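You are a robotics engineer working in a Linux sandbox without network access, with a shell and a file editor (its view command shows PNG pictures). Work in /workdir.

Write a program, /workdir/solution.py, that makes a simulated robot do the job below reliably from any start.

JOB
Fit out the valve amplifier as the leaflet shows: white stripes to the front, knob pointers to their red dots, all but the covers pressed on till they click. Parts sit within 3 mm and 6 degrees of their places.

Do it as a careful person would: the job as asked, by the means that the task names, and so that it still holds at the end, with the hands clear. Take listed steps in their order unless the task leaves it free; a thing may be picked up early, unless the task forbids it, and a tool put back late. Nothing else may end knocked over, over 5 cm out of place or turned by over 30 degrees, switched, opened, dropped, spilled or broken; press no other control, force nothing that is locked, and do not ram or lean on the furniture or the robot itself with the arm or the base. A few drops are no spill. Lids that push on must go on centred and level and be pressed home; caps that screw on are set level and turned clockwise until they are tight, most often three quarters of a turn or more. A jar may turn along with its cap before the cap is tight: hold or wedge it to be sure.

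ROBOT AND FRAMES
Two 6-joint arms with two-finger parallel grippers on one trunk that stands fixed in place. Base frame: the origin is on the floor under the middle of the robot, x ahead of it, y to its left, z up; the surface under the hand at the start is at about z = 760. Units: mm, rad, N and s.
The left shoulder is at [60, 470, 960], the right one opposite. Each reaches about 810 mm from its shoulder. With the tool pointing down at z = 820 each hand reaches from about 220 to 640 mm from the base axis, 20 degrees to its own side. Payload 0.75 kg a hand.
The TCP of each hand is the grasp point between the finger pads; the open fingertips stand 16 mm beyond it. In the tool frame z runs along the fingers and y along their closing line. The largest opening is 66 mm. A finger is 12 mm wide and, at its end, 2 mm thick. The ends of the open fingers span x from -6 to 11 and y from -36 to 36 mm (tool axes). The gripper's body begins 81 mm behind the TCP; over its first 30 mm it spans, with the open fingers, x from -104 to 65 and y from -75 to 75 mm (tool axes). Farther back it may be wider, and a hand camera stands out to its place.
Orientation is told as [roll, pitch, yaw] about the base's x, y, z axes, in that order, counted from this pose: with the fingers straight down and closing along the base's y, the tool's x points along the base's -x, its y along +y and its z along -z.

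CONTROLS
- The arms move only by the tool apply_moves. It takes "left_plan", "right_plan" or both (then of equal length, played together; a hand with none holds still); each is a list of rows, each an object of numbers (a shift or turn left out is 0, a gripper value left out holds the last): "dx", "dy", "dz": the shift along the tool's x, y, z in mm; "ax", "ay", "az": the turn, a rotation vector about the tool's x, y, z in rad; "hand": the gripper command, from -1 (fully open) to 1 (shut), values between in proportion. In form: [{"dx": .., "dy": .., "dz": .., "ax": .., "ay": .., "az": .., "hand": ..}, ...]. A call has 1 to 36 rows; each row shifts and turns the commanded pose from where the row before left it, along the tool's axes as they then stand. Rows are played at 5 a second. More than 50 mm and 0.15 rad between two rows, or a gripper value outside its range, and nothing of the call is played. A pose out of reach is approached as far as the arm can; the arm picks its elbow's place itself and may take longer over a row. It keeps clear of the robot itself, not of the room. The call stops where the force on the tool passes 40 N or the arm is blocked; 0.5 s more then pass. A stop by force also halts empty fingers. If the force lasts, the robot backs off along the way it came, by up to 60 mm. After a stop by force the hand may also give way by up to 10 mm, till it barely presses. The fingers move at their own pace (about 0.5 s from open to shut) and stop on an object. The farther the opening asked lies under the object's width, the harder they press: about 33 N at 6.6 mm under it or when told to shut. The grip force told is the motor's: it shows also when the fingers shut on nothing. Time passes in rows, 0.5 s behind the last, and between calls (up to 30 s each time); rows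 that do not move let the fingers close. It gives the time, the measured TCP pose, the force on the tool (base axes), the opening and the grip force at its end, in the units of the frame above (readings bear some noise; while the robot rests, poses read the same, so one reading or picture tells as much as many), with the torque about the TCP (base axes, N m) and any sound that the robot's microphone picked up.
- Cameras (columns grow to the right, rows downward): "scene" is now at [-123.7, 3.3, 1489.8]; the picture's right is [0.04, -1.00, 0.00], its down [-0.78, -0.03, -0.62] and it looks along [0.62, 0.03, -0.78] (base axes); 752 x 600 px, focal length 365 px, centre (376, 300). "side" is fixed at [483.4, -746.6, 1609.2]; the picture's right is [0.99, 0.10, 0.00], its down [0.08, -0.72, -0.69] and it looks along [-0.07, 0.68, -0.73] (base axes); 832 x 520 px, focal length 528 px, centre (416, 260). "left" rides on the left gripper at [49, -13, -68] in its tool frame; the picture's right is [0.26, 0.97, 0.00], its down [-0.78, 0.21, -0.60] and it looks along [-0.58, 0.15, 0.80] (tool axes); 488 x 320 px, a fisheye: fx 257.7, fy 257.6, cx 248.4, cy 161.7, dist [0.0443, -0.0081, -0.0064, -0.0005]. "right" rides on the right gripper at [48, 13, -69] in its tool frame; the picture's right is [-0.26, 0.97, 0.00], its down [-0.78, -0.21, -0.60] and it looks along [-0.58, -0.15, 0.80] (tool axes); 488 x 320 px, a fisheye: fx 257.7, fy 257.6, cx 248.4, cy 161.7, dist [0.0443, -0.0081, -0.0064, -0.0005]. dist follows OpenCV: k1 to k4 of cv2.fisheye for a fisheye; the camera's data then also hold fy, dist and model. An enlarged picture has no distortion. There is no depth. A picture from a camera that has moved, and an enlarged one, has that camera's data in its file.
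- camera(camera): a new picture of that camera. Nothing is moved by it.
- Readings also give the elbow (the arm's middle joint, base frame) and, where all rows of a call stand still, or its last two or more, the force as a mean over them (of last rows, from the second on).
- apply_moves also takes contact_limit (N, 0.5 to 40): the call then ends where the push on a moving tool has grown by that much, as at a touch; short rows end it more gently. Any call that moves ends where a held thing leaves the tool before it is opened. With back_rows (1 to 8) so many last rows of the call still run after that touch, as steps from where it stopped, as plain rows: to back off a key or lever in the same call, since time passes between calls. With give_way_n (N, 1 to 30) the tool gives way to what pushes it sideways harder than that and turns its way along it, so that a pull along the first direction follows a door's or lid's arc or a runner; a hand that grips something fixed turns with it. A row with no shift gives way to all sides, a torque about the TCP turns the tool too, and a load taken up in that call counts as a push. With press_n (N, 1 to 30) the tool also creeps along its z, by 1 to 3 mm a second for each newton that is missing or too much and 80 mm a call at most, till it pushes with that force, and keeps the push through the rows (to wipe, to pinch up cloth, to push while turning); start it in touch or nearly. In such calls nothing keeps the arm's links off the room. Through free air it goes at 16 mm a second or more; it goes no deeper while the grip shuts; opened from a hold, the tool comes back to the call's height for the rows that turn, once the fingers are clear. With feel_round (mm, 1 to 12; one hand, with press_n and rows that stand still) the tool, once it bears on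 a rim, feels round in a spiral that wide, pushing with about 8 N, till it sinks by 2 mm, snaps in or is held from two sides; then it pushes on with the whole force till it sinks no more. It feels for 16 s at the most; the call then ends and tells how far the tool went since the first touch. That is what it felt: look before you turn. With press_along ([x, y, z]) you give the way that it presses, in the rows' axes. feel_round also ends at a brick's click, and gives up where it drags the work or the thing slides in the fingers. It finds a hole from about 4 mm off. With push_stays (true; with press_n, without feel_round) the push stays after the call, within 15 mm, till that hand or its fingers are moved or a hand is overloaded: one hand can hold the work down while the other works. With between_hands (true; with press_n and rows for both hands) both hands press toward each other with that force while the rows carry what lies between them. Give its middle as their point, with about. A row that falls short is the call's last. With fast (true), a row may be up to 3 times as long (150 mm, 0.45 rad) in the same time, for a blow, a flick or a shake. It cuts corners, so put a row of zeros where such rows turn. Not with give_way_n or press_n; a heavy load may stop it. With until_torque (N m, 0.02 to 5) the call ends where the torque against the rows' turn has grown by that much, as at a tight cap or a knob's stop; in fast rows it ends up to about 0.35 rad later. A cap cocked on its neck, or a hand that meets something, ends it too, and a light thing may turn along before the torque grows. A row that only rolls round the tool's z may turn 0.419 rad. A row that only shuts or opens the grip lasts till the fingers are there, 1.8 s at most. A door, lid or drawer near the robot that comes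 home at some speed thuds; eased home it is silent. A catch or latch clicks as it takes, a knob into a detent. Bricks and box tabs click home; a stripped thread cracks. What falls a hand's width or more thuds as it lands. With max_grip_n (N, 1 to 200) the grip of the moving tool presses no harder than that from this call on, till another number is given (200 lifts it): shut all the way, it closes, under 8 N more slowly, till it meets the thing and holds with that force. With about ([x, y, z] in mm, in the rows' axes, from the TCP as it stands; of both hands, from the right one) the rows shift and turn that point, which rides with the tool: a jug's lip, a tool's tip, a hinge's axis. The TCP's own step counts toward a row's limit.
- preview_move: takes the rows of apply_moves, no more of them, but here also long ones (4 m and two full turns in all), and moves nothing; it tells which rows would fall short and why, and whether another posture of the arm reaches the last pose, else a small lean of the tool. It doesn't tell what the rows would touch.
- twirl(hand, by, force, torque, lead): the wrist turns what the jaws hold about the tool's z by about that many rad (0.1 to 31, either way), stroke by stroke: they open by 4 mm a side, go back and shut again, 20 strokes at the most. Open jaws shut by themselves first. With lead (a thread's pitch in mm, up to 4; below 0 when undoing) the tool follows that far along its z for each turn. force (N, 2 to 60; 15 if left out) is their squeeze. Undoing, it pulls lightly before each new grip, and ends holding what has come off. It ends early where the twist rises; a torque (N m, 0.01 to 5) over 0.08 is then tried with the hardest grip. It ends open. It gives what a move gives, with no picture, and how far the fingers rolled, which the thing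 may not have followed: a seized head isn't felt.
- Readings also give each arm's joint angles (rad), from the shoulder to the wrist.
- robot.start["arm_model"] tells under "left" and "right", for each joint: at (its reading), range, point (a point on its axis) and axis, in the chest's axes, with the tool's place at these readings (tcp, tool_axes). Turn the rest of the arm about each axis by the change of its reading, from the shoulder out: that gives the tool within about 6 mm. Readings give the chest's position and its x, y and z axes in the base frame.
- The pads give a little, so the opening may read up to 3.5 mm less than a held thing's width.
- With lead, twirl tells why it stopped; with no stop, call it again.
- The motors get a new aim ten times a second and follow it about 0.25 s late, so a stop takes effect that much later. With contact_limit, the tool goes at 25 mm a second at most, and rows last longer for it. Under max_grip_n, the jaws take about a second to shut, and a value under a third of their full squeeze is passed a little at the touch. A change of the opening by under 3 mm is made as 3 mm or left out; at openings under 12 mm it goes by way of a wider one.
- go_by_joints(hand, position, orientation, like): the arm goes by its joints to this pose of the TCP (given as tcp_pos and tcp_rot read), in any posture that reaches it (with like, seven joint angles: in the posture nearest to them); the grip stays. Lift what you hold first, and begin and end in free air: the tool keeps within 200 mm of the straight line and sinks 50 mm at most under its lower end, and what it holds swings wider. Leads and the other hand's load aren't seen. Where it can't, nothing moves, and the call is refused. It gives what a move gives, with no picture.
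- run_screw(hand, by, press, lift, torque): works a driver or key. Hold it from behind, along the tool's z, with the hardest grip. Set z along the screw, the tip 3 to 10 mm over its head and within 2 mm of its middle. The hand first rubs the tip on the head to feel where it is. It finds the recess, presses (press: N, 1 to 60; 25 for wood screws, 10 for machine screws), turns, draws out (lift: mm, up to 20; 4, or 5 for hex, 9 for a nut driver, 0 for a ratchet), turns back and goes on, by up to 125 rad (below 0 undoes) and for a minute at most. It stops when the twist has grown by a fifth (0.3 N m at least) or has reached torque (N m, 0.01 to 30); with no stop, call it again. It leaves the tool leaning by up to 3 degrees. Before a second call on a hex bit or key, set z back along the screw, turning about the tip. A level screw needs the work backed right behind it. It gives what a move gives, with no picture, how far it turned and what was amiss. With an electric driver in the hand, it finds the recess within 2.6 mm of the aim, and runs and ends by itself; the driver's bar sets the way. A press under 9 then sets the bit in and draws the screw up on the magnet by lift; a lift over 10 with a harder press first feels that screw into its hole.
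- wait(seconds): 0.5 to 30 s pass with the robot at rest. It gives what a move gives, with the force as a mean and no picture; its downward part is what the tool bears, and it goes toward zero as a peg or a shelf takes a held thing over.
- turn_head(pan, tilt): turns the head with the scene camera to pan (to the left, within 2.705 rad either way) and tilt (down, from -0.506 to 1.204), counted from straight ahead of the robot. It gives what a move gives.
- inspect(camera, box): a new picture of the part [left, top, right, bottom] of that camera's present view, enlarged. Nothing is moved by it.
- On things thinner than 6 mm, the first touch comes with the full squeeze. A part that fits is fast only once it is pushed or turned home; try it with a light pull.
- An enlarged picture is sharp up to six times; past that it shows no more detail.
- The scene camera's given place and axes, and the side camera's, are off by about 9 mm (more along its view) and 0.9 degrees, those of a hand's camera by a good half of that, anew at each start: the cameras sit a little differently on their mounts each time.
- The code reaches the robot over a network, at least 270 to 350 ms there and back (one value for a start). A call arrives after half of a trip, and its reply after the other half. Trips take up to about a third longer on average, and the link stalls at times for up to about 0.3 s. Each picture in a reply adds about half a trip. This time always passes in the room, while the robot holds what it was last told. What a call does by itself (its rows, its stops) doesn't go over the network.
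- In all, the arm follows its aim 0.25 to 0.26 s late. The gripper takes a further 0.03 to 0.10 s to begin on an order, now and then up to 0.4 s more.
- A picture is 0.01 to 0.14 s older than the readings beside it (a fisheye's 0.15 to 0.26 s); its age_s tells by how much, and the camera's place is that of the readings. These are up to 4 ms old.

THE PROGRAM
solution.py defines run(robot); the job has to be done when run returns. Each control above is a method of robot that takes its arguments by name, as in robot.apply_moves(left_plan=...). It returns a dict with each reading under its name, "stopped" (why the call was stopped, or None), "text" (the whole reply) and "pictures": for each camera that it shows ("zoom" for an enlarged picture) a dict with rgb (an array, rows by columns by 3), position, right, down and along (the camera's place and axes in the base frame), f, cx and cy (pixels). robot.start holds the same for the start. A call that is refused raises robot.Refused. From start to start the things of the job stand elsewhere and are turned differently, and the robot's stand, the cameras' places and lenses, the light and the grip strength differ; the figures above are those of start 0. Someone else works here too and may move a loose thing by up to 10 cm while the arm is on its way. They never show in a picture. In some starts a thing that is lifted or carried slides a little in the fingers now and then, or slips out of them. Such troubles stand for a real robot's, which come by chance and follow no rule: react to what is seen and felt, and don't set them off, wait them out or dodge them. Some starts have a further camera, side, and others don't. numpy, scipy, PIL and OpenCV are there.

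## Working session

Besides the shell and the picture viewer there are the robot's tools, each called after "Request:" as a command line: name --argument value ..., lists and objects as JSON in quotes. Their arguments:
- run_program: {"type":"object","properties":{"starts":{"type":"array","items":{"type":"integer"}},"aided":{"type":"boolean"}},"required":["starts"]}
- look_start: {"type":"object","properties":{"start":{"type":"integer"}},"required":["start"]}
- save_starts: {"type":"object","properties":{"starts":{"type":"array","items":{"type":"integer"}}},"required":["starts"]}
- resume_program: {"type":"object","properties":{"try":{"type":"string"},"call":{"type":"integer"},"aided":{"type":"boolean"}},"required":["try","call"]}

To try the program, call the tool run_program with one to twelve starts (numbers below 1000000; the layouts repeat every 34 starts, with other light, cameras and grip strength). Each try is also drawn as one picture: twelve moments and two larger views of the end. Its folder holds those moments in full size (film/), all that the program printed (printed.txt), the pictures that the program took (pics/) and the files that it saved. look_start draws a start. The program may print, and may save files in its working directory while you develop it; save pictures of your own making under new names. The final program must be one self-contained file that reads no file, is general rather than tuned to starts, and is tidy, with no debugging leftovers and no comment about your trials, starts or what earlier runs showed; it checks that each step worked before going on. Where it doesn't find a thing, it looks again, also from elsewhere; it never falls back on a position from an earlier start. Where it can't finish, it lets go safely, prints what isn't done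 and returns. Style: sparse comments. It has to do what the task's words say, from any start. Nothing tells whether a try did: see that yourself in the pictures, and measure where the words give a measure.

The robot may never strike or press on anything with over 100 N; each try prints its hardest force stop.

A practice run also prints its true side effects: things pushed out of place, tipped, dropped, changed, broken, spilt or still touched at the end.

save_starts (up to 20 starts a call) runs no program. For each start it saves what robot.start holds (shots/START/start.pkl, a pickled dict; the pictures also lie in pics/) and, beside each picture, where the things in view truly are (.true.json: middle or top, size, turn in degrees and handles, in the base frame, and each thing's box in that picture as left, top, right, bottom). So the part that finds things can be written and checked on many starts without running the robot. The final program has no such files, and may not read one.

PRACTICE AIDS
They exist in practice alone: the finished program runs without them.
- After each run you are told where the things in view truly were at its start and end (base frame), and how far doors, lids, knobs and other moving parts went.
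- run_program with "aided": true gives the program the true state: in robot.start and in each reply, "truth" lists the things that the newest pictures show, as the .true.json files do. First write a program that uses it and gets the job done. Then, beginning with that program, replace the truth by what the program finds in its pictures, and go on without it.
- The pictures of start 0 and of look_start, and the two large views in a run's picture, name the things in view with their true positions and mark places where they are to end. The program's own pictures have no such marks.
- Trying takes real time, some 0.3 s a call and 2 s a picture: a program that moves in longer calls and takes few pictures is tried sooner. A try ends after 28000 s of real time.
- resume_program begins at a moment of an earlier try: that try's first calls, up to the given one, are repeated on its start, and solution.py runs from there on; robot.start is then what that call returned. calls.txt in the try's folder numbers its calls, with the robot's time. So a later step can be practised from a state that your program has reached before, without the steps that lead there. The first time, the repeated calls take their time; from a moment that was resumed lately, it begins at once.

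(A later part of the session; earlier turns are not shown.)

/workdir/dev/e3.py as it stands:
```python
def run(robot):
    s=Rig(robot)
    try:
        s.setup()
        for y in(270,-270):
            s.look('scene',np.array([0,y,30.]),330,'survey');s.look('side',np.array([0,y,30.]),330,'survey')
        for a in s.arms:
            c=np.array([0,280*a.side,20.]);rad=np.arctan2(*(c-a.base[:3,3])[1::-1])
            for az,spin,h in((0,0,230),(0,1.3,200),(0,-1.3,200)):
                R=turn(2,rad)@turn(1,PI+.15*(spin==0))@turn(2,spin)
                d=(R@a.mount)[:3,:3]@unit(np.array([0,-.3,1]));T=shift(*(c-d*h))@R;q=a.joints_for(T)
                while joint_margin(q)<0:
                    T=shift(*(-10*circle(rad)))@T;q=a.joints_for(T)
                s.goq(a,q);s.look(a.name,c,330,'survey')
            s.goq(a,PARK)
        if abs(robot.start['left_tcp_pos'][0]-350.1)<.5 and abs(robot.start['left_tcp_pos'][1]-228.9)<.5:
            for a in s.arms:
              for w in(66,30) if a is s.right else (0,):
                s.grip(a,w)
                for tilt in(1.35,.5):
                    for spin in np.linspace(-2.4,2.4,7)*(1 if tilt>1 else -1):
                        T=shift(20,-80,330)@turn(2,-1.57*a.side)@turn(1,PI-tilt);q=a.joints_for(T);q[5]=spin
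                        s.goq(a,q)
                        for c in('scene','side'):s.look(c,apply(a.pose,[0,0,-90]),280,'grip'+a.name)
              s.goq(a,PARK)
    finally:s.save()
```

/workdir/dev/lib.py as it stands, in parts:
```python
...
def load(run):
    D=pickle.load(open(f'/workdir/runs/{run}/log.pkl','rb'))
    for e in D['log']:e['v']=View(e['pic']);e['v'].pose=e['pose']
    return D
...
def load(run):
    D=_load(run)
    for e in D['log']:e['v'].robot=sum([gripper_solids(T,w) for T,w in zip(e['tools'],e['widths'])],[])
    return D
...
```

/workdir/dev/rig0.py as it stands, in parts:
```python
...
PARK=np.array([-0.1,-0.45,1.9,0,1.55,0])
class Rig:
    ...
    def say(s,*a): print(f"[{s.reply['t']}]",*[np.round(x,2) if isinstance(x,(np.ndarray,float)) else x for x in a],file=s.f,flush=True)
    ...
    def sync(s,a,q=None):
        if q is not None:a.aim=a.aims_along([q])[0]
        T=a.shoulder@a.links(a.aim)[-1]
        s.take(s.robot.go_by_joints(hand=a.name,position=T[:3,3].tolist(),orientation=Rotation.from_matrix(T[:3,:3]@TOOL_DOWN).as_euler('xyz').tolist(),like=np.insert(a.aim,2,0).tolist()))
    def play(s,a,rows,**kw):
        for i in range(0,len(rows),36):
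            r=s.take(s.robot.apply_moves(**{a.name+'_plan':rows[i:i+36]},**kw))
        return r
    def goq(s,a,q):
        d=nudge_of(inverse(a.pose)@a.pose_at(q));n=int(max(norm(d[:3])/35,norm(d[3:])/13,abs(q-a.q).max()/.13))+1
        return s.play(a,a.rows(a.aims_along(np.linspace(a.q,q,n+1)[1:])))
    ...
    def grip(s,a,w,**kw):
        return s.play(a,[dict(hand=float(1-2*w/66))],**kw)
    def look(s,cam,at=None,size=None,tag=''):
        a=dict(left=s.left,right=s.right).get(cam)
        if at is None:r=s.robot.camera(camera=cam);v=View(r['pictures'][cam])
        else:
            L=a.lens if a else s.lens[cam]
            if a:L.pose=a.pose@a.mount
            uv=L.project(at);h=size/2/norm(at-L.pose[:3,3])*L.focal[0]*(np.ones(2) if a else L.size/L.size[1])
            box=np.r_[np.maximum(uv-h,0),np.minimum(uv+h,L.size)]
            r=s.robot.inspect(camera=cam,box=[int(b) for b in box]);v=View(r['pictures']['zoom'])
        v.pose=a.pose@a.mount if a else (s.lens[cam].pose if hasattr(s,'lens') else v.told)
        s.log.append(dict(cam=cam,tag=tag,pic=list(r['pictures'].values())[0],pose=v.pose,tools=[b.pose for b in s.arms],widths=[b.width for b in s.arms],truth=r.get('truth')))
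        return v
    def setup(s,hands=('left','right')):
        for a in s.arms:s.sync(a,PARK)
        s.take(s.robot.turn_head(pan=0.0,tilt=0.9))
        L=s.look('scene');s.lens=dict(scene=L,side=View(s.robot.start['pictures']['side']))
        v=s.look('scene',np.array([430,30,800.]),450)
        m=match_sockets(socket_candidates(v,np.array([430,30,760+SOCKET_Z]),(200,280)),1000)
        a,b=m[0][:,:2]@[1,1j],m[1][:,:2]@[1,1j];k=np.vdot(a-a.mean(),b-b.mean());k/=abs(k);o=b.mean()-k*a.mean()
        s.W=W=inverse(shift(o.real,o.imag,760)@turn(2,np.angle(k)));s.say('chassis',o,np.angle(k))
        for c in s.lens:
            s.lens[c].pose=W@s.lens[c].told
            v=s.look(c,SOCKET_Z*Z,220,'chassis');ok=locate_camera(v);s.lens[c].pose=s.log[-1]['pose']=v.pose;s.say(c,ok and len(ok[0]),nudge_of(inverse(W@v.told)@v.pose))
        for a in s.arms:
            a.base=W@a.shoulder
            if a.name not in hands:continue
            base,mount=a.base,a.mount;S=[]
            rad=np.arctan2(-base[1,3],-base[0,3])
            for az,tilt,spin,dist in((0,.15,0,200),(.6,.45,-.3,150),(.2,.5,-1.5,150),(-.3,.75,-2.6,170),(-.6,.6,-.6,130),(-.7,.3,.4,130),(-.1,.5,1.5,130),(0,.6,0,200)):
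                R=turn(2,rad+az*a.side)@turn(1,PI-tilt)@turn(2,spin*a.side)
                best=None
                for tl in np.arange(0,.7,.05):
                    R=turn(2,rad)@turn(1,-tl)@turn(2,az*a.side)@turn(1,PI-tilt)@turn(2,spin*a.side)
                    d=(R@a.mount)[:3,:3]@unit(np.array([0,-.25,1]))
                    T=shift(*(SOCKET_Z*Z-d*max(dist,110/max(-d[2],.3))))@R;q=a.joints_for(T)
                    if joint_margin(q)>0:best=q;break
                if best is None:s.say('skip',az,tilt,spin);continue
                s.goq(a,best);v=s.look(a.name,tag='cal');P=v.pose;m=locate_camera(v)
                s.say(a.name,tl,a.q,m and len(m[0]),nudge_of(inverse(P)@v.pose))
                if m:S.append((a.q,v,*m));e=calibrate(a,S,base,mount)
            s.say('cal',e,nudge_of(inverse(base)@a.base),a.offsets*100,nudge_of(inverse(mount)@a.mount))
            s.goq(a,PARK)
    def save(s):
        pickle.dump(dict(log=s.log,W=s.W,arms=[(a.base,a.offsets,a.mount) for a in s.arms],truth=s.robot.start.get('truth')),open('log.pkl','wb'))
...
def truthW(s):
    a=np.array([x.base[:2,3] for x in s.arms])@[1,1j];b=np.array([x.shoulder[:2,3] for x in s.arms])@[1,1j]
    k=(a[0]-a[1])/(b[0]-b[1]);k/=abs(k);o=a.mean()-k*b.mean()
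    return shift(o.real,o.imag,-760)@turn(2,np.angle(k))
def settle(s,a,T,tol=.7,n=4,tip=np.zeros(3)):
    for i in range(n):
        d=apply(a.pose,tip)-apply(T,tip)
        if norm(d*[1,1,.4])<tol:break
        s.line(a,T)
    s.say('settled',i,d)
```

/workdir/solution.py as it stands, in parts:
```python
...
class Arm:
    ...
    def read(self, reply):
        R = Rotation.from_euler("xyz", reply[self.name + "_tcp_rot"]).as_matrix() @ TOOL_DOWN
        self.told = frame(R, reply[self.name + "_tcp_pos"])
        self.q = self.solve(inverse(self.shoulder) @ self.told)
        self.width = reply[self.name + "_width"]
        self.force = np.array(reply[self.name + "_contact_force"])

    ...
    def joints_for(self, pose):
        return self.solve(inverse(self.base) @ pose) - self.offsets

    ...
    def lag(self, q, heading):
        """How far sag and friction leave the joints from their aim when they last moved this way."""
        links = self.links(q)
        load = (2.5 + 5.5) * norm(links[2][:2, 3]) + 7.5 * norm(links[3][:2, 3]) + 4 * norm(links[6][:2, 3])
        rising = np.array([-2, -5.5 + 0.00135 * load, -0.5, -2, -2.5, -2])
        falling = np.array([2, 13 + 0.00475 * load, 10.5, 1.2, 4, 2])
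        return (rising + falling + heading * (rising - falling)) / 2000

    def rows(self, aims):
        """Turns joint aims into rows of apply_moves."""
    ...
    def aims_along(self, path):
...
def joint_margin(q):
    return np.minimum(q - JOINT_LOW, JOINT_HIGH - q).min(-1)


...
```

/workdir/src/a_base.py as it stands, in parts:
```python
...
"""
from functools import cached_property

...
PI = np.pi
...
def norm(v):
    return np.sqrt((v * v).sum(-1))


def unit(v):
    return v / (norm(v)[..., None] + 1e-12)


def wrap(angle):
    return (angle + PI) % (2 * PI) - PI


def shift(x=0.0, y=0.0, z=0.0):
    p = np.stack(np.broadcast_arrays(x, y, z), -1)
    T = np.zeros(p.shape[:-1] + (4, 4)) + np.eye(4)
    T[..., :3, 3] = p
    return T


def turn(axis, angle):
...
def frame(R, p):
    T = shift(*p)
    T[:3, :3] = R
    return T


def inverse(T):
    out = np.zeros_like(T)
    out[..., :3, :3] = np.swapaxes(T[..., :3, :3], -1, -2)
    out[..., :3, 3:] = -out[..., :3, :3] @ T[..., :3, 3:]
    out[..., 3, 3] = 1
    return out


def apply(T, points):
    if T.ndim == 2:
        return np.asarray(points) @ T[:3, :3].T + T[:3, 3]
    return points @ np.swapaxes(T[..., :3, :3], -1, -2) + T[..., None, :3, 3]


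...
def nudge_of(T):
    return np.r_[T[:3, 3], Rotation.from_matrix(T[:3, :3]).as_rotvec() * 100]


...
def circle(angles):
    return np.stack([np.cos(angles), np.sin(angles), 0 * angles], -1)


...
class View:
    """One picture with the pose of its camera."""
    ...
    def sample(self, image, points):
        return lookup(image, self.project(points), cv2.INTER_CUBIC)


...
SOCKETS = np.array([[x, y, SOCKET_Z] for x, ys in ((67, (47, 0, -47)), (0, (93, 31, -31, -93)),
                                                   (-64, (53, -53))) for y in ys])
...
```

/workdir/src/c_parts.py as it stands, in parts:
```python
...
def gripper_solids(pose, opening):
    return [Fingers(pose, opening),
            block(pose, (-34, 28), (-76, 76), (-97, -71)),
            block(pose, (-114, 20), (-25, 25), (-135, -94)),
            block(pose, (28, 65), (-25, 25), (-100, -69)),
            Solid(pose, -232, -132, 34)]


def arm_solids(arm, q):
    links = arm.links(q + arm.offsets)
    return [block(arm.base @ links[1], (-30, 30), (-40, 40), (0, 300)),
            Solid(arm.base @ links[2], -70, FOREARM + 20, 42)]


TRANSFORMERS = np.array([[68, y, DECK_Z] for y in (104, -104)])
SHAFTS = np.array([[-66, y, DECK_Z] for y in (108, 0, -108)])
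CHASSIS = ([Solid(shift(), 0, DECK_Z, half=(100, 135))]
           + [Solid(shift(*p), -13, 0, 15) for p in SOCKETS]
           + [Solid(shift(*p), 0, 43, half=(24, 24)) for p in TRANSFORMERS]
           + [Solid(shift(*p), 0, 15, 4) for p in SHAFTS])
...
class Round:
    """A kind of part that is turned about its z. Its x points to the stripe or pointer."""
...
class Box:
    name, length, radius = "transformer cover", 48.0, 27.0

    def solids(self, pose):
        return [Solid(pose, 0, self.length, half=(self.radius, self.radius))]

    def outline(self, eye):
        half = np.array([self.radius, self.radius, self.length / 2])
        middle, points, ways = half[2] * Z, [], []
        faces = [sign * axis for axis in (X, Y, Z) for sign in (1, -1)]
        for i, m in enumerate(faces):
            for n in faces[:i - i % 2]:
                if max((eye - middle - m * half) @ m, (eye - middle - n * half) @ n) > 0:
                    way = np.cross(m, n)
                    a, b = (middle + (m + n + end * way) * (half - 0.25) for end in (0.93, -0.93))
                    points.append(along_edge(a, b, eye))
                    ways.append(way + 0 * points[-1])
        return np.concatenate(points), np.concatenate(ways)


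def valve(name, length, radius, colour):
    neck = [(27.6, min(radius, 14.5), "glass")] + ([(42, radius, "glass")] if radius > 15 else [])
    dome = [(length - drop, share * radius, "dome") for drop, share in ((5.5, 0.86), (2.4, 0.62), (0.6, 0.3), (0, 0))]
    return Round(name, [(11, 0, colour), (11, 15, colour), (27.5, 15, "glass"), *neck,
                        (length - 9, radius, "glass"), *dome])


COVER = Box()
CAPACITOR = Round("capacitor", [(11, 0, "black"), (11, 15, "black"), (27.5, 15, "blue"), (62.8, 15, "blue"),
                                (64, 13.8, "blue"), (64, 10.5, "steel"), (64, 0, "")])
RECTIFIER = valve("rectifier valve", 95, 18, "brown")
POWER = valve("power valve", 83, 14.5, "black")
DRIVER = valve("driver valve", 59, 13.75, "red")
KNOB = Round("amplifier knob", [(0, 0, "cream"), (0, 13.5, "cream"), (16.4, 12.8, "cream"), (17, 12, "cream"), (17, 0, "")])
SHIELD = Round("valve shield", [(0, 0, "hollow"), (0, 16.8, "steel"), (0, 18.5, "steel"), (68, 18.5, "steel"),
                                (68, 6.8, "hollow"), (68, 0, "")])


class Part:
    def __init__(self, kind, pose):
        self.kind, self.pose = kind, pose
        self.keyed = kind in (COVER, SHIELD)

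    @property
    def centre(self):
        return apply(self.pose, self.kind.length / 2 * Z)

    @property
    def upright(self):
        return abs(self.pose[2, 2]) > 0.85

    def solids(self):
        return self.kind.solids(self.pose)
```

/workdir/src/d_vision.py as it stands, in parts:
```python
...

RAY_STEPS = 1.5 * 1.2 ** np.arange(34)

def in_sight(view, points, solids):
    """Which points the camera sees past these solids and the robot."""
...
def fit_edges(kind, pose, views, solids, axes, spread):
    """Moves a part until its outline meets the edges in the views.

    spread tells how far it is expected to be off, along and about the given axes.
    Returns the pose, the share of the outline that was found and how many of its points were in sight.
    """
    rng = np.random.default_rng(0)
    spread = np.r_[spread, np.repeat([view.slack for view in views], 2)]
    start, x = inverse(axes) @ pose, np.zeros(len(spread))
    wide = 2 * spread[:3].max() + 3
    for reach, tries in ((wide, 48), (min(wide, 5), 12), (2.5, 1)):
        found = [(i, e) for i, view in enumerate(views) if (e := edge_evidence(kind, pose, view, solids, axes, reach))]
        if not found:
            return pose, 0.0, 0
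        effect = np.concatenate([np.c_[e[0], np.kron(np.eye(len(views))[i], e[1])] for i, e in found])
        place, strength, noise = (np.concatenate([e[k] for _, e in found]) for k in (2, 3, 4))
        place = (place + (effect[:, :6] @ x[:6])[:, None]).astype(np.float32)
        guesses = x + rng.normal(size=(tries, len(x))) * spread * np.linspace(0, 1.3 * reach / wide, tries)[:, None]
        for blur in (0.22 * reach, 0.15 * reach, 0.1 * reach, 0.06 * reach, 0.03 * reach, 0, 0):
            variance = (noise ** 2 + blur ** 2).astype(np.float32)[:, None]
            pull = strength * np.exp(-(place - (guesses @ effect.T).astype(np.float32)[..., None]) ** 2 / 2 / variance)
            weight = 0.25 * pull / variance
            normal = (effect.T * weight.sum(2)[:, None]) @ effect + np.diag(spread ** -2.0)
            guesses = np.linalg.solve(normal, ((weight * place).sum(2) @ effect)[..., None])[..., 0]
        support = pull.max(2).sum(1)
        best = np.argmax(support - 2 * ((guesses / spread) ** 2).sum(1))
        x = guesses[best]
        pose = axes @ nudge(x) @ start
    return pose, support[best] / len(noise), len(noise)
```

View /workdir/v/s.png

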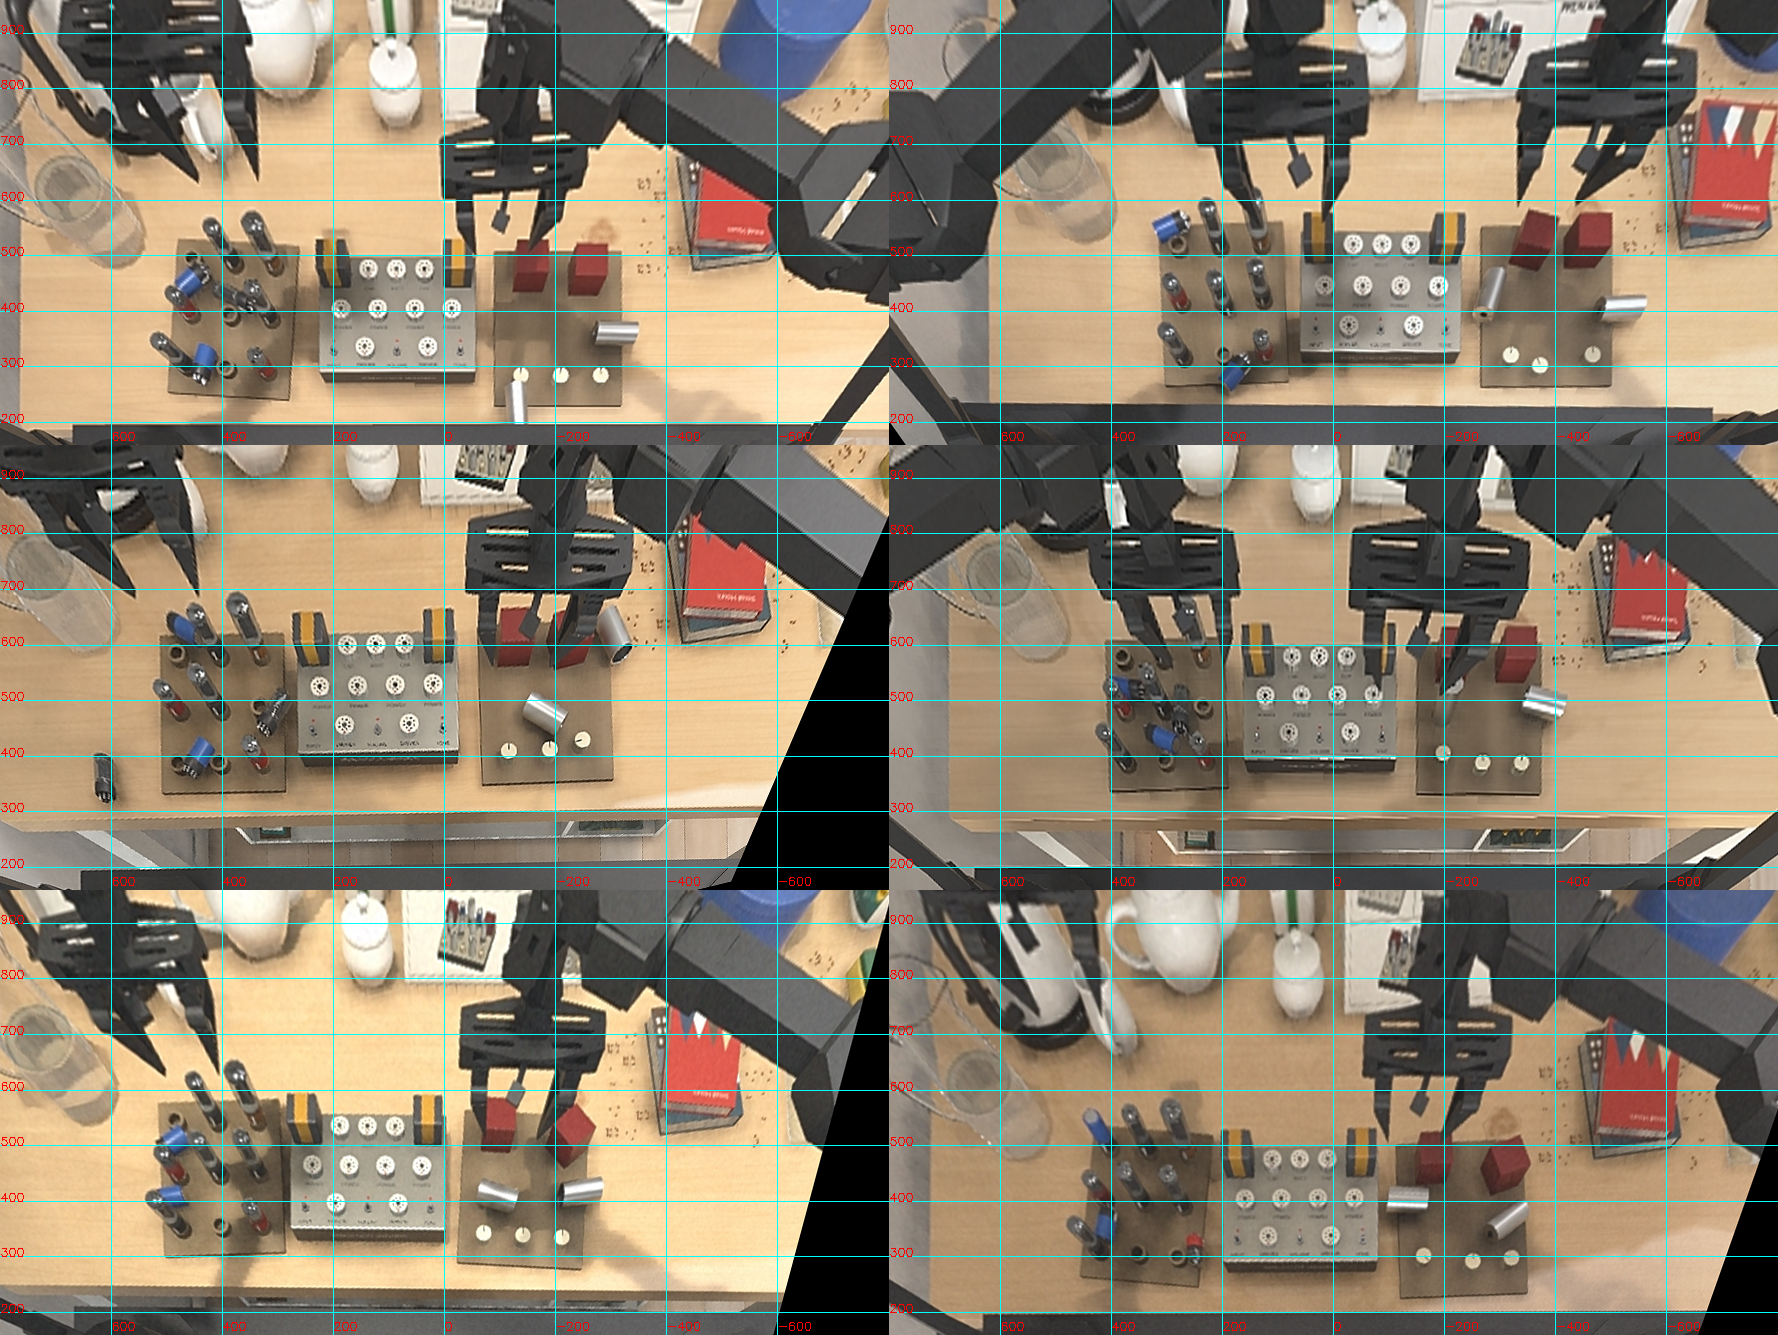

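```bash
cd /workdir && python3 - <<'E'
s=open('src/c_parts.py').read()
a=s.index('def valve(');b=s.index('class Part:')
s=s[:a]+'''def valve(name, length, radius, colour):
    dome = [(length - drop, share * radius, "dome") for drop, share in ((6.2, 0.97), (3, 0.73), (0.8, 0.39), (0, 0))]
    return Round(name, [(11, 0, colour), (11, 14.8, colour), (27, 14.8, "glass"),
                        (42 if radius > 15 else 29.9, radius, "glass"), (length - 8.7, radius, "glass"), *dome])


COVER = Box()
CAPACITOR = Round("capacitor", [(11, 0, "black"), (11, 14.8, "black"), (27, 14.8, "blue"), (61.6, 14.8, "blue"),
                                (63.2, 13.2, "blue"), (63.2, 11, "steel"), (63.2, 0, "")])
RECTIFIER = valve("rectifier valve", 95.2, 17.9, "brown")
POWER = valve("power valve", 83.3, 14.5, "black")
DRIVER = valve("driver valve", 59.2, 13.75, "red")
KNOB = Round("amplifier knob", [(0, 0, "cream"), (0, 13.5, "cream"), (15.8, 13.5, "cream"), (16.5, 12.8, "cream"),
                                (16.5, 0, "")])
SHIELD = Round("valve shield", [(0, 0, "hollow"), (0, 16.9, "steel"), (0, 18.5, "steel"), (68, 18.5, "steel"),
                                (68, 7, "hollow"), (68, 0, "")])


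'''+s[b:]
open('src/c_parts.py','w').write(s)
s=open('src/d_vision.py').read()
s=s.replace('''RAY_STEPS =''','''Fit = namedtuple("Fit", "pose share count by_view")
RAY_STEPS =''',1)
s=s.replace('''    Returns the pose, the share of the outline that was found and how many of its points were in sight.
''','''    The result holds the pose, the share of the outline that was found, how many of its
    points were in sight, and the pose as each view has it.
''')
s=s.replace("return pose, 0.0, 0\n","return Fit(pose, 0.0, 0, {})\n")
s=s.replace('''    return pose, support[best] / len(noise), len(noise)
''','''    by_view = {views[i]: shift(*views[i].pose[:3, :2] @ x[6 + 2 * i:8 + 2 * i]) @ pose for i, _ in found}
    return Fit(pose, support[best] / len(noise), len(noise), by_view)


def find_mark(kind, fit, solids):
    """The angle of the white stripe or black pointer about the part's axis, or None if none shows."""
    angles = np.radians(np.arange(360))
    out, sideways = circle(angles), circle(angles + PI / 2)
    if kind is KNOB:
        line, normals, width, sign = out[:, None] * np.arange(6, 12.0)[:, None] + 16.8 * Z, 0 * out + Z, 2.0, -1
    else:
        line, normals, width, sign = out[:, None] * 15.1 + np.arange(14, 25, 2)[:, None] * Z, out, 3.0, 1
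    across = width * np.array([-0.85, -0.3, 0, 0.3, 0.85])
    strip = line[:, :, None] + sideways[:, None, None] * across[:, None]
    total, weights = np.zeros(360), np.zeros(360)
    for view, pose in fit.by_view.items():
        eye = apply(inverse(pose), view.pose[:3, 3])
        to_eye = unit(eye - line[:, 3])
        seen = in_sight(view, apply(pose, line[::3].reshape(-1, 3)), solids).reshape(120, -1).repeat(3, 0)
        seen &= ((to_eye * normals).sum(1) > 0.12)[:, None]
        light = np.log(view.sample(view.rgb, apply(pose, strip))[..., 1:].mean(-1).clip(0) + 20) * sign
        contrast = (light[..., 1:4].mean(-1) - light[..., [0, 4]].max(-1)).clip(-0.1, 1)
        pixels = width * view.focal[0] / norm(eye) * norm(np.cross(sideways, to_eye))
        weight = (seen.sum(1) >= 4) * (abs((sideways * to_eye).sum(1)) < 0.85) * np.clip(pixels - 1.5, 0, 8) ** 2
        total += weight * (contrast * seen).sum(1) / np.maximum(seen.sum(1), 1)
        weights += weight
    score = total / (weights + 0.5)
    peak = score.argmax()
    if score[peak] < 0.16:
        return None
    near = np.arange(-7, 8)
    mass = (score[(peak + near) % 360] - score[peak] / 3).clip(0)
    return wrap(np.radians(peak + mass @ near / mass.sum()))
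''')
open('src/d_vision.py','w').write(s)
s=open('src/a_base.py').read()
s=s.replace("from functools","from collections import namedtuple\nfrom functools")
open('src/a_base.py','w').write(s)
s=open('dev/rig0.py').read()
s=s.replace("        s.log.append(dict(cam=cam,","        v.robot=sum([gripper_solids(b.pose,b.width+2)+(arm_solids(b,b.q) if b is not a else []) for b in s.arms],[])\n        s.log.append(dict(qs=[b.q for b in s.arms],cam=cam,")
s=s.replace("s.lens=dict(scene=L,side=View(s.robot.start['pictures']['side']))","s.lens=dict(scene=L)")
s+='''
def viewpoint(a,eye,target):
    z=unit(target-eye);x=unit(np.cross(z,Y));C=frame(np.c_[x,np.cross(z,x),z],eye)@turn(2,np.arange(48)*PI/24)@turn(0,-.2)
    T=C@inverse(a.mount);q=a.joints_for(T)
    cost=abs(q[:,3])+.4*abs(q[:,5])+100*(joint_margin(q)<0)
    return q[cost.argmin()] if cost.min()<50 else None
def survey(s):
    for y in(330,0,-300):s.look('scene',np.array([10,y,30.]),360,'survey')
    for a in s.arms:
        c=np.array([0,280*a.side,20.])
        for d in((-60,150,280),(120,20,300),(0,0,310),(90,-150,280),(-130,-120,270)):
            q=viewpoint(a,c+np.array(d)*[1,a.side,1],c)
            if q is None:s.say('noview',d);continue
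            s.goq(a,q);s.look(a.name,tag='survey');s.say('view',q)
        s.goq(a,PARK)
'''
e=open('dev/e4.py').read();s+=e[:e.index('def settle')]
open('dev/rig0.py','w').write(s)
E
cat > dev/e5.py <<'E'
def measure(s,a,k,P,axes,spread,slack,tag):
    c=apply(P,Z*k.length/2);vs=[s.look(a.name,c,k.length*.6+50,tag),s.look('scene',c,200,tag)]
    for v,x in zip(vs,slack):v.slack=x
    f=fit_edges(k,P,vs,CHASSIS,axes,np.array(spread,float));m=find_mark(k,f,CHASSIS) if k not in(COVER,SHIELD) else 0.
    s.say(tag,k.name,nudge_of(inverse(P)@f.pose),f.share,f.count,m and np.degrees(m),*[(p-f.pose)[:3,3] for p in f.by_view.values()])
    for e in s.log[-2:]:e['part']=f.pose@turn(2,m or 0);e['kind']=k.name
    return f.pose@turn(2,m or 0)
def run(robot):
    s=Rig(robot)
    try:
        s.setup();survey(s);W=truthW(s);th=robot.start['truth'];s.look('scene');th=s.log[-1]['truth']
        K={k.name:k for k in(COVER,CAPACITOR,RECTIFIER,POWER,DRIVER,KNOB,SHIELD)}
        rng=np.random.default_rng(int(abs(robot.start['left_tcp_pos'][0])*10))
        socks=[SOCKETS[i] for i in(0,4,3,7)];shafts=[SHAFTS[2],SHAFTS[1]];tr=[TRANSFORMERS[1]];n=0
        for t in sorted(th,key=lambda t:(t['name']!='transformer cover',-t['size'][2])):
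            k=K[t['name']]
            if t['tilt']>3 or k in(SHIELD,RECTIFIER) or (abs(t['yaw']+90)>40 and k is not COVER):continue
            L=tr if k is COVER else shafts if k is KNOB else socks
            if not L:continue
            a=s.left if L is socks else s.right
            yaw=np.radians(t['yaw']+90) if k is not COVER else np.radians((t['yaw']+45)%90-45)
            fr=0 if L is not socks else PI
            P=shift(*apply(W,t['centre']))@shift(z=-k.length/2)@turn(2,yaw+fr)
            G=turn(2,fr)@shift(z=k.length+16-{KNOB:12,COVER:22}.get(k,26))@turn(1,PI)@shift(-3.5)
            goal=shift(*(L.pop(0)+Z*{KNOB:14,COVER:43}.get(k,0)))@turn(2,fr)
            if joint_margin(a.joints_for(shift(z=70)@goal@G))<0:s.say('unreachable');continue
            op=min(66,2*k.radius+14)
            s.goq(a,a.joints_for(shift(z=110)@P@G));s.grip(a,op);s.line(a,shift(z=40)@P@G,20)
            P=measure(s,a,k,P,shift(*P[:3,3]),[4,4,1.5,1,1,5],[.1,1.5],'pre')
            s.line(a,P@G,8);s.say('at',nudge_of(inverse(P@G)@a.pose));s.grip(a,0);s.say('width',a.width)
            if a.width<5:s.grip(a,66);s.line(a,shift(z=130)@P@G,20);continue
            H=inverse(a.pose)@P
            s.line(a,shift(z=135)@P@G,20)
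            off=np.array([[0,0,0],[1.5,0,0],[0,1.5,0],[0,0,5],[-2.5,0,0],[0,0,-9]][rng.integers(6)]);mode=n%3;n+=1
            aim=shift(off[0],off[1])@goal@turn(2,np.radians(off[2]))
            q=a.joints_for(shift(z=85)@aim@inverse(H));q[2]=max(q[2],.5);s.goq(a,q);s.line(a,shift(z=20)@aim@inverse(H),20)
            H=inverse(a.pose)@measure(s,a,k,a.pose@H,a.pose@shift(3.5,0,8),[2,1.5,2,2,4,2],[1,.2],'hover')
            def rep(w):
                d=inverse(shift(*goal[:3,3]))@a.pose@H@turn(2,-fr);s.say('   ',w,nudge_of(d),'F',a.force,'w',a.width,'q-aim',(a.q-a.aim)*100)
            s.say('TRY',k.name,'mode',mode,off)
            s.line(a,shift(z=3)@aim@inverse(H),4);rep('above')
            if mode==0:
                for z in(-3,-10,-20,-35,-50,-70):
                    s.play(a,a.rows(np.linspace(a.aim,a.aims_along([a.joints_for(shift(z=z)@aim@inverse(H))])[0],5)[1:])+[{},{}]);rep(z)
                    if 'click' in s.reply['text'] or s.reply['stopped']:break
            else:
                for i in range(2):
                    s.play(a,[{}]*10,press_n=25,**(dict(feel_round=3) if mode==2 else {}));rep('press')
                    if 'click' in s.reply['text']:break
            s.play(a,[{}]*3);rep('still')
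            s.say(robot.preview_move(**{a.name+'_plan':[{}]})['text'][:300])
            a.aim=a.q-a.lag(a.q,0*a.q);s.sync(a);rep('sync')
            s.grip(a,op);rep('open');s.line(a,shift(z=75)@a.pose,10)
            for u in s.look('scene',goal[:3,3],200,'after') and s.log[-1]['truth']:
                if norm(apply(W,u['centre'])[:2]-goal[:2,3])<25:s.say('    truth',u['foot_top_z'],u['yaw'],u['tilt'])
            s.goq(a,PARK)
    finally:s.save()
E
cat src/*.py dev/rig0.py dev/e5.py > solution.py; python3 - <<'E'
import json,glob
import numpy as np
for n in range(34):
    t=json.load(open(glob.glob(f'/workdir/shots/{n}/pics/*scene*.true.json')[0]))
    t=t if isinstance(t,list) else t.get('things',t)
    r=[x['centre'] for x in t if x['name']=='amplifier knob']
    print(n,np.mean(r,0)[:2].round()+[95,275] if len(r)==3 else None,end='; ')
E
```

```text
0 [385.  66.]; 1 [380.  65.]; 2 [485. -26.]; 3 [377. -89.]; 4 [435.  11.]; 5 [472. -77.]; 6 [381.  21.]; 7 [490.  24.]; 8 [422.  22.]; 9 [378.  20.]; 10 [490.  25.]; 11 [389.  78.]; 12 [391.  52.]; 13 [483. -15.]; 14 [491. 114.]; 15 [482. -34.]; 16 [380. -79.]; 17 [429. 110.]; 18 [422. -78.]; 19 [376.  -6.]; 20 [486.   8.]; 21 [484. -33.]; 22 [475.  50.]; 23 [493. -54.]; 24 [400.  51.]; 25 [394.  18.]; 26 [374. -35.]; 27 [430. 127.]; 28 [383. 109.]; 29 [487. 114.]; 30 [382. -93.]; 31 [390.  52.]; 32 [390.  63.]; 33 [437.  92.]; Traceback (most recent call last):
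  File "<stdin>", line 89, in <module>
ValueError: substring not found
```

```bash
cd /workdir && python3 - <<'E'
s=open('dev/rig0.py').read()
s=s.replace("        s.log.append(dict(cam=cam,","        v.robot=sum([gripper_solids(b.pose,b.width+2)+(arm_solids(b,b.q) if b is not a else []) for b in s.arms],[])\n        s.log.append(dict(qs=[b.q for b in s.arms],cam=cam,")
s=s.replace("s.lens=dict(scene=L,side=View(s.robot.start['pictures']['side']))","s.lens=dict(scene=L)")
s+='''
def viewpoint(a,eye,target):
    z=unit(target-eye);x=unit(np.cross(z,Y));C=frame(np.c_[x,np.cross(z,x),z],eye)@turn(2,np.arange(48)*PI/24)@turn(0,-.2)
    T=C@inverse(a.mount);q=a.joints_for(T)
    cost=abs(q[:,3])+.4*abs(q[:,5])+100*(joint_margin(q)<0)
    return q[cost.argmin()] if cost.min()<50 else None
def survey(s):
    for y in(330,0,-300):s.look('scene',np.array([10,y,30.]),360,'survey')
    for a in s.arms:
        c=np.array([0,280*a.side,20.])
        for d in((-60,150,280),(120,20,300),(0,0,310),(90,-150,280),(-130,-120,270)):
            q=viewpoint(a,c+np.array(d)*[1,a.side,1],c)
            if q is None:s.say('noview',d);continue
            s.goq(a,q);s.look(a.name,tag='survey');s.say('view',q)
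        s.goq(a,PARK)
'''
open('dev/rig0.py','w').write(s)
E
cat src/*.py dev/rig0.py dev/e5.py > solution.py; python3 -c "import solution"
```

```text
(no output)
```

Request:
run_program --starts '[28,31]' --aided true

```text
start 28: the program ran to its end; ended at 331 s after 182 calls; force stops 0; side effects: none; picture: runs/010_start28/film.png
truly, at the start (base frame, mm): transformer cover middle [474.0, -96.0, 792.0], turned -5.0 degrees; transformer cover middle [472.0, -191.0, 792.0], turned -82.0 degrees; power valve middle [289.0, 474.0, 811.0], turned -87.0 degrees; power valve middle [387.0, 406.0, 811.0], turned -87.0 degrees; power valve middle [391.0, 335.0, 811.0], turned -87.0 degrees; power valve middle [482.0, 411.0, 811.0], turned -87.0 degrees; driver valve middle [296.0, 330.0, 799.0], turned -87.0 degrees; driver valve middle [384.0, 478.0, 799.0], turned -87.0 degrees; rectifier valve middle [486.0, 339.0, 817.0], turned -87.0 degrees; capacitor middle [331.0, 404.0, 783.0], turned -108.0 degrees; capacitor middle [436.0, 402.0, 783.0], turned 179.0 degrees; valve shield middle [273.0, -46.0, 786.0], turned 129.0 degrees; valve shield middle [373.0, -185.0, 786.0], turned 38.0 degrees; amplifier knob middle [292.0, -104.0, 776.0], turned 161.0 degrees; amplifier knob middle [281.0, -163.0, 776.0], turned -82.0 degrees; amplifier knob middle [291.0, -232.0, 776.0], turned -82.0 degrees
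truly, at the end (base frame, mm): transformer cover middle [474.0, -96.0, 792.0], turned -5.0 degrees; transformer cover middle [472.0, -192.0, 792.0], turned -82.0 degrees; power valve middle [447.0, 172.0, 847.0], turned -99.0 degrees; power valve middle [380.0, 156.0, 849.0], turned -101.0 degrees; power valve middle [380.0, 218.0, 849.0], turned -104.0 degrees; power valve middle [353.0, 168.0, 819.0], turned -35.0 degrees; driver valve middle [295.0, 330.0, 799.0], turned -87.0 degrees; driver valve middle [383.0, 479.0, 799.0], turned -87.0 degrees; rectifier valve middle [485.0, 340.0, 817.0], turned -87.0 degrees; capacitor middle [334.0, 404.0, 783.0], turned -22.0 degrees; capacitor middle [435.0, 400.0, 783.0], turned -96.0 degrees; valve shield middle [269.0, -46.0, 786.0], turned 154.0 degrees; valve shield middle [373.0, -182.0, 787.0], turned 102.0 degrees; amplifier knob middle [292.0, -104.0, 776.0], turned 161.0 degrees; amplifier knob middle [314.0, 17.0, 817.0], turned -87.0 degrees; amplifier knob middle [291.0, -232.0, 776.0], turned -82.0 degrees

start 31: the program ran to its end; ended at 317 s after 179 calls; force stops 2, the hardest at 46 N; side effects: none; picture: runs/010_start31/film.png
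truly, at the start (base frame, mm): transformer cover middle [466.0, -157.0, 792.0], turned -88.0 degrees; transformer cover middle [451.0, -282.0, 792.0], turned -69.0 degrees; power valve middle [318.0, 441.0, 811.0], turned -95.0 degrees; power valve middle [406.0, 360.0, 811.0], turned -95.0 degrees; power valve middle [399.0, 289.0, 811.0], turned -95.0 degrees; power valve middle [500.0, 351.0, 811.0], turned -95.0 degrees; driver valve middle [314.0, 264.0, 783.0], turned -110.0 degrees; driver valve middle [413.0, 432.0, 799.0], turned -95.0 degrees; rectifier valve middle [494.0, 280.0, 817.0], turned -95.0 degrees; capacitor middle [363.0, 424.0, 783.0], turned 82.0 degrees; capacitor middle [507.0, 423.0, 801.0], turned -95.0 degrees; valve shield middle [397.0, -112.0, 786.0], turned -39.0 degrees; valve shield middle [356.0, -285.0, 786.0], turned -145.0 degrees; amplifier knob middle [300.0, -142.0, 776.0], turned 134.0 degrees; amplifier knob middle [290.0, -229.0, 776.0], turned -92.0 degrees; amplifier knob middle [295.0, -297.0, 776.0], turned -15.0 degrees
truly, at the end (base frame, mm): transformer cover middle [466.0, -157.0, 792.0], turned -88.0 degrees; transformer cover middle [451.0, -282.0, 792.0], turned -69.0 degrees; power valve middle [447.0, 122.0, 847.0], turned -90.0 degrees; power valve middle [409.0, 33.0, 819.0], turned 165.0 degrees; power valve middle [380.0, 168.0, 849.0], turned -82.0 degrees; power valve middle [316.0, 128.0, 847.0], turned -99.0 degrees; driver valve middle [312.0, 264.0, 783.0], turned -107.0 degrees; driver valve middle [412.0, 433.0, 799.0], turned -96.0 degrees; rectifier valve middle [492.0, 280.0, 817.0], turned -95.0 degrees; capacitor middle [362.0, 424.0, 783.0], turned 83.0 degrees; capacitor middle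 [506.0, 424.0, 801.0], turned -96.0 degrees; valve shield middle [402.0, -112.0, 786.0], turned 0.0 degrees; valve shield middle [354.0, -287.0, 787.0], turned -142.0 degrees; amplifier knob middle [300.0, -142.0, 776.0], turned 134.0 degrees; amplifier knob middle [314.0, -33.0, 816.0], turned -90.0 degrees; amplifier knob middle [295.0, -297.0, 776.0], turned -15.0 degrees
```

```bash
cd /workdir && grep -v "view\|left 0\|right 0" runs/010_start28/notes.txt | sed 's/  */ /g' | cut -c1-330 | sed -n 5,100p
```

```text
[113.8] unreachable
[119.0] pre power valve [-0.31 -3.54 0.31 -0. -0.22 0.01] 0.42 219 0.44 [-0.01 0. -0. ] [ 1.33 -0.44 1.09]
[122.1] at [-0.83 -0.23 -1.19 0.14 -0.06 0.08]
[123.8] width 26.9
[130.4] hover power valve [ 1.84 1.16 -0.81 0.35 1.25 0.04] 0.63 189 -5.36 [-0.78 1.95 -0.22] [ 0. -0.09 0. ]
[130.4] TRY power valve mode 0 [0. 1.5 0. ]
[133.4] above [-0.41 0.65 3.72 -0.49 -0.03 -0.53] F [ 1.6 -0.2 2.4] w 26.6 q-aim [ 0.18 0.13 0.22 0.19 0.13 -0.87]
[135.4] -3 [ 0.92 1.07 -2.06 -0.21 -0.12 0.08] F [ 1.3 -2.2 4.1] w 26.6 q-aim [ 0.08 0.46 -0.42 0.23 0.53 -0.25]
[137.4] -10 [ 0.41 0.63 -10.14 -0.15 -0.19 0.03] F [ 1.2 -1.4 2. ] w 26.6 q-aim [ 0.07 0.51 -0.13 0.13 0.17 -0.08]
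[139.4] -20 [ 1.55 0.01 -12.19 -0.51 -0.72 -0.03] F [ 0. -0.2 18.9] w 26.6 q-aim [ 0.24 -0.64 -0.97 0.11 1.52 0.11]
[141.5] -35 [ 5.07 -1.89 -12.54 -1.95 -2.38 0.24] F [-2.3 3.4 31.9] w 26.9 q-aim [ 0.05 -3.29 -1.57 0.3 2.59 0.22]
[143.5] -50 [ 10.26 -1.82 -15.81 -2.75 -4.41 -0.18] F [-7.8 8.6 35.8] w 26.9 q-aim [-0.55 -5.58 -1.76 -0.24 2.95 -0.3 ]
[145.5] STOPPED stopped in row 4 (left hand): the held thing left the tool; the commanded pose is now the measured one
[145.5] TEXT ['stopped in row 4 (left hand): the held thing left the tool; the commanded pose is now the measured one']
[145.5] -70 [ 17.26 0.45 -46.7 -2.52 -4.8 0.77] F [ 1.5 -1.3 3.8] w 16.4 q-aim [-1.65 -3.23 -2. -0.99 0.67 -0.53]
[146.9] still [ 17.36 0.55 -46.7 -2.52 -4.79 0.78] F [ 1.8 -0.9 2.7] w 16.4 q-aim [-1.68 -3.22 -2.01 -0.99 0.67 -0.56]
[146.9] every row is in reach
[148.3] sync [ 17.36 0.55 -46.7 -2.52 -4.79 0.78] F [ 1.6 -0.3 0.6] w 16.4 q-aim [ 0. 2.64 0.5 -0.04 0.08 0. ]
[149.5] open [ 17.41 -0.31 -46.4 -2.6 -4.99 0.46] F [ 3.9 -2.9 1. ] w 42.7 q-aim [ 0.16 2.6 0.48 -0.1 -0.07 -0.12]
[152.0] truth [806.0, 889.0] -99.0 0
[160.5] pre power valve [-2.78 -6.13 -0.17 -0.2 0.11 0.01] 0.45 224 0.03 [-0. 0.01 -0. ] [ 0.83 -0.93 0.68]
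[163.7] at [-0.92 0.1 -0.89 0.03 -0.08 0.12]
[164.9] width 26.9
[171.2] hover power valve [ 2.25 1.03 0.77 2.22 2.21 -0.07] 0.6 191 0.18 [-0.56 1.27 -0.18] [-0. -0.04 -0. ]
[171.2] TRY power valve mode 1 [1.5 0. 0. ]
[174.1] above [1.07 0.81 2.01 0.17 0.08 0.17] F [-6.7 4.9 -1.6] w 26.9 q-aim [ 0.17 0.36 1.4 0.05 -0.33 0.36]
[176.9] press [ 6.26 -3.1 -11.4 -1.57 -1.94 -0.35] F [-3.2 3.6 27.6] w 26.9 q-aim [ 0.09 1.88 3.66 -0.08 -6.78 -0.16]
[179.8] press [ 6.26 -3.1 -11.4 -1.57 -1.94 -0.35] F [-3.2 3.9 25.8] w 26.9 q-aim [ 0.09 1.88 3.66 -0.08 -6.78 -0.16]
[181.2] still [ 6.26 -3.1 -11.4 -1.57 -1.94 -0.35] F [-2.5 5.1 26.1] w 26.9 q-aim [ 0.09 1.88 3.66 -0.08 -6.78 -0.16]
[181.2] every row is in reach
[182.6] sync [ 5.82 -2.98 -10.9 -1.57 -1.74 -0.33] F [-2.3 3.2 4. ] w 26.9 q-aim [-0.03 2.35 0.44 0.11 0.35 -0.08]
[183.8] open [ 6.1 -2.58 -10.87 -1.27 -1.94 -0.34] F [ 1.2 -1.6 0.2] w 43.8 q-aim [ 0.07 2.37 0.39 -0.29 0.44 0.19]
[186.3] truth [807.0, 890.0] -99.0 0
[194.8] pre power valve [-0.25 -5.35 1.09 0.1 1.06 -0.05] 0.49 226 2.41 [-0. 0.01 -0. ] [ 1.24 -1.19 1.02]
[198.0] at [ 0.12 -0.1 -1.18 0.16 -0.42 0.3 ]
[199.3] width 26.9
[204.7] hover power valve [-1.73 0.66 -0.52 1.6 1.35 -0.01] 0.6 187 -2.47 [-0.21 1.32 -0.07] [ 0.01 -0.05 0.01]
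[204.7] TRY power valve mode 2 [ 0 0 -9]
[207.6] above [ 0.41 -0.19 3.7 -0.37 -0.01 -16.15] F [1.5 0.1 2.4] w 26.9 q-aim [-0.42 0.1 -0.1 0.45 0.38 -1.01]
[225.8] TEXT ['the left tool went since the first touch: [-0.4, 0.6, -0.7]']
[225.8] press [ 0.41 -0.24 -11.78 -1.22 -0.52 -15.88] F [-2.1 -3.3 8.2] w 26.6 q-aim [-0.72 1.79 3.12 0.94 -5.42 -1.25]
[242.8] TEXT ['the left tool went since the first touch: [-0.6, 0.2, -0.6]']
[242.8] press [ -0.08 0.16 -12.37 -1.21 -0.78 -18.02] F [ 3.7 -7.6 9. ] w 26.6 q-aim [-0.61 1.53 3.75 0.74 -6.02 -3.17]
[244.3] still [ -0.09 0.17 -12.37 -1.21 -0.77 -18.22] F [ 3.8 -7. 9.2] w 26.6 q-aim [-0.61 1.54 3.74 0.75 -6.01 -3.37]
[244.3] every row is in reach
[245.7] sync [ -0.15 -0.09 -12.19 -1.41 -0.86 -18.22] F [ 0.8 -1. 3.6] w 26.6 q-aim [-0.02 2.01 0.65 0.1 -0.12 -0.1 ]
[246.9] open [ -0.64 -0.51 -12.21 -1.61 -0.65 -18.21] F [-0.1 -0.9 -0.9] w 43.8 q-aim [-0.05 2.03 0.63 0.42 -0.04 -0.28]
[249.5] truth [807.0, 890.0] -104.0 0
[258.0] pre power valve [-2.09 -8.09 -0.33 -0.21 -0.17 0.04] 0.38 227 1.59 [-0.01 0.01 -0. ] [ 0.78 -1.97 0.64]
[261.1] at [ 0.01 -0.09 -0.51 0.13 0.06 0.54]
[262.8] width 26.9
[269.3] hover power valve [ 2.28 0.16 -0.05 1.55 1.78 -0.05] 0.61 181 -1.57 [-0.25 0.98 -0. ] [-0.02 -0.02 -0.01]
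[269.3] TRY power valve mode 0 [1.5 0. 0. ]
[272.2] above [ 1.16 -1.08 2.86 -0.33 -0.22 -0.19] F [-3.6 4. 0. ] w 26.9 q-aim [ 0.41 0.08 1.28 -0.13 -0.09 -0.21]
[274.2] -3 [ 2.43 -1.91 -0.77 -0.55 -0.31 0.05] F [ 1.3 -0.9 10.4] w 26.9 q-aim [ 0.26 -0.06 -0.53 0.09 0.53 -0.18]
[276.3] -10 [ 4.74 -3.4 -1.15 -1.41 -1.13 -0.09] F [ 1.1 0. 20.8] w 26.6 q-aim [ 0.1 -1.32 -1.19 0.28 1.27 -0.43]
[278.3] -20 [11.04 -6.59 -2.11 -3.22 -3.28 -0.13] F [ 3. 0.1 30.8] w 26.9 q-aim [-0.47 -3.16 -1.91 -0.08 1.04 -0.72]
[280.4] -35 [ 20.26 -10.02 -4.28 -5.18 -6.62 -0.41] F [ 5.6 3.2 34.8] w 27.6 q-aim [-1.03 -5.86 -2.7 -1.64 0.82 -0.7 ]
[282.4] -50 [ 23.47 -10.2 -23.51 -5.49 -6.55 0.87] F [11.7 0.5 26.1] w 26.9 q-aim [-1.77 -4.96 -2.48 -1.35 -0.48 -0.25]
[284.4] -70 [ 32.66 -11.2 -33.63 -6.82 -8.58 0.73] F [12.9 3.7 37.3] w 26.9 q-aim [-2.89 -6.99 -3.16 -1.95 -0.14 -1.11]
[285.9] still [ 32.65 -11.21 -33.73 -6.82 -8.58 0.72] F [12.9 4.5 35.5] w 26.9 q-aim [-2.89 -6.97 -3.15 -1.95 -0.17 -1.11]
[285.9] every row is in reach
[287.4] sync [ 32.78 -11. -33.33 -6.82 -8.6 0.93] F [-0.5 1.3 3.1] w 26.9 q-aim [-0.04 2.04 0.49 -0.07 0.17 0.18]
[288.6] open [ 32.78 -11. -33.33 -6.82 -8.6 0.93] F [ 0.6 0.1 -1.5] w 44.1 q-aim [-0.04 2.04 0.49 -0.07 0.17 0.18]
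[300.6] pre amplifier knob [ 2.42 3.57 0.59 -0.04 0.03 0. ] 0.63 89 -0.49 [-0.01 0. -0.01] [1.89 0.41 1.56]
[303.5] at [ 1.77 1.37 0.82 -0.7 1.22 -0.02]
[304.7] width 25.9
[311.1] hover amplifier knob [ 0.56 0.95 0.08 0.03 -0.25 0.04] 0.78 67 -0.02 [-0.84 -0.39 -0.5 ] [0.03 0.03 0.03]
[311.1] TRY amplifier knob mode 1 [0 0 0]
[313.8] above [-2.93 1.17 2.08 0.47 1.66 0.09] F [1.1 1.9 2.3] w 25.9 q-aim [-0.3 0.91 -0.32 1.86 0.74 -0.83]
[316.6] press [ 0.18 1.15 -5.94 1.45 0.36 -0.32] F [-1. -7.4 24.9] w 25.9 q-aim [-0.54 1.12 2.06 1.19 -3.33 -0.57]
[319.5] press [ 1.01 1.23 -8.44 1.93 0.11 -0.33] F [ -5.2 -12.7 23.9] w 25.9 q-aim [-0.67 1.14 2.88 1.22 -4.71 -0.74]
[320.9] still [ 1.01 1.23 -8.54 1.93 0.11 -0.33] F [ -4.3 -12.1 24.4] w 25.9 q-aim [-0.67 1.16 2.89 1.22 -4.74 -0.74]
[320.9] every row is in reach
[322.4] sync [ 0.9 0.7 -8.74 1.73 0.13 -0.33] F [-2.1 -3.2 -1.2] w 25.9 q-aim [ 0. 2.92 0.62 -0.12 0.17 0.02]
[323.6] open [ 1. 0.8 -8.74 1.73 0.13 -0.33] F [ 0.1 0.9 -0.6] w 40.9 q-aim [-0.01 2.98 0.51 -0.12 0.22 0.02]
[326.0] truth [808.0, 825.0] -87.0 0
[330.6] unreachable
```

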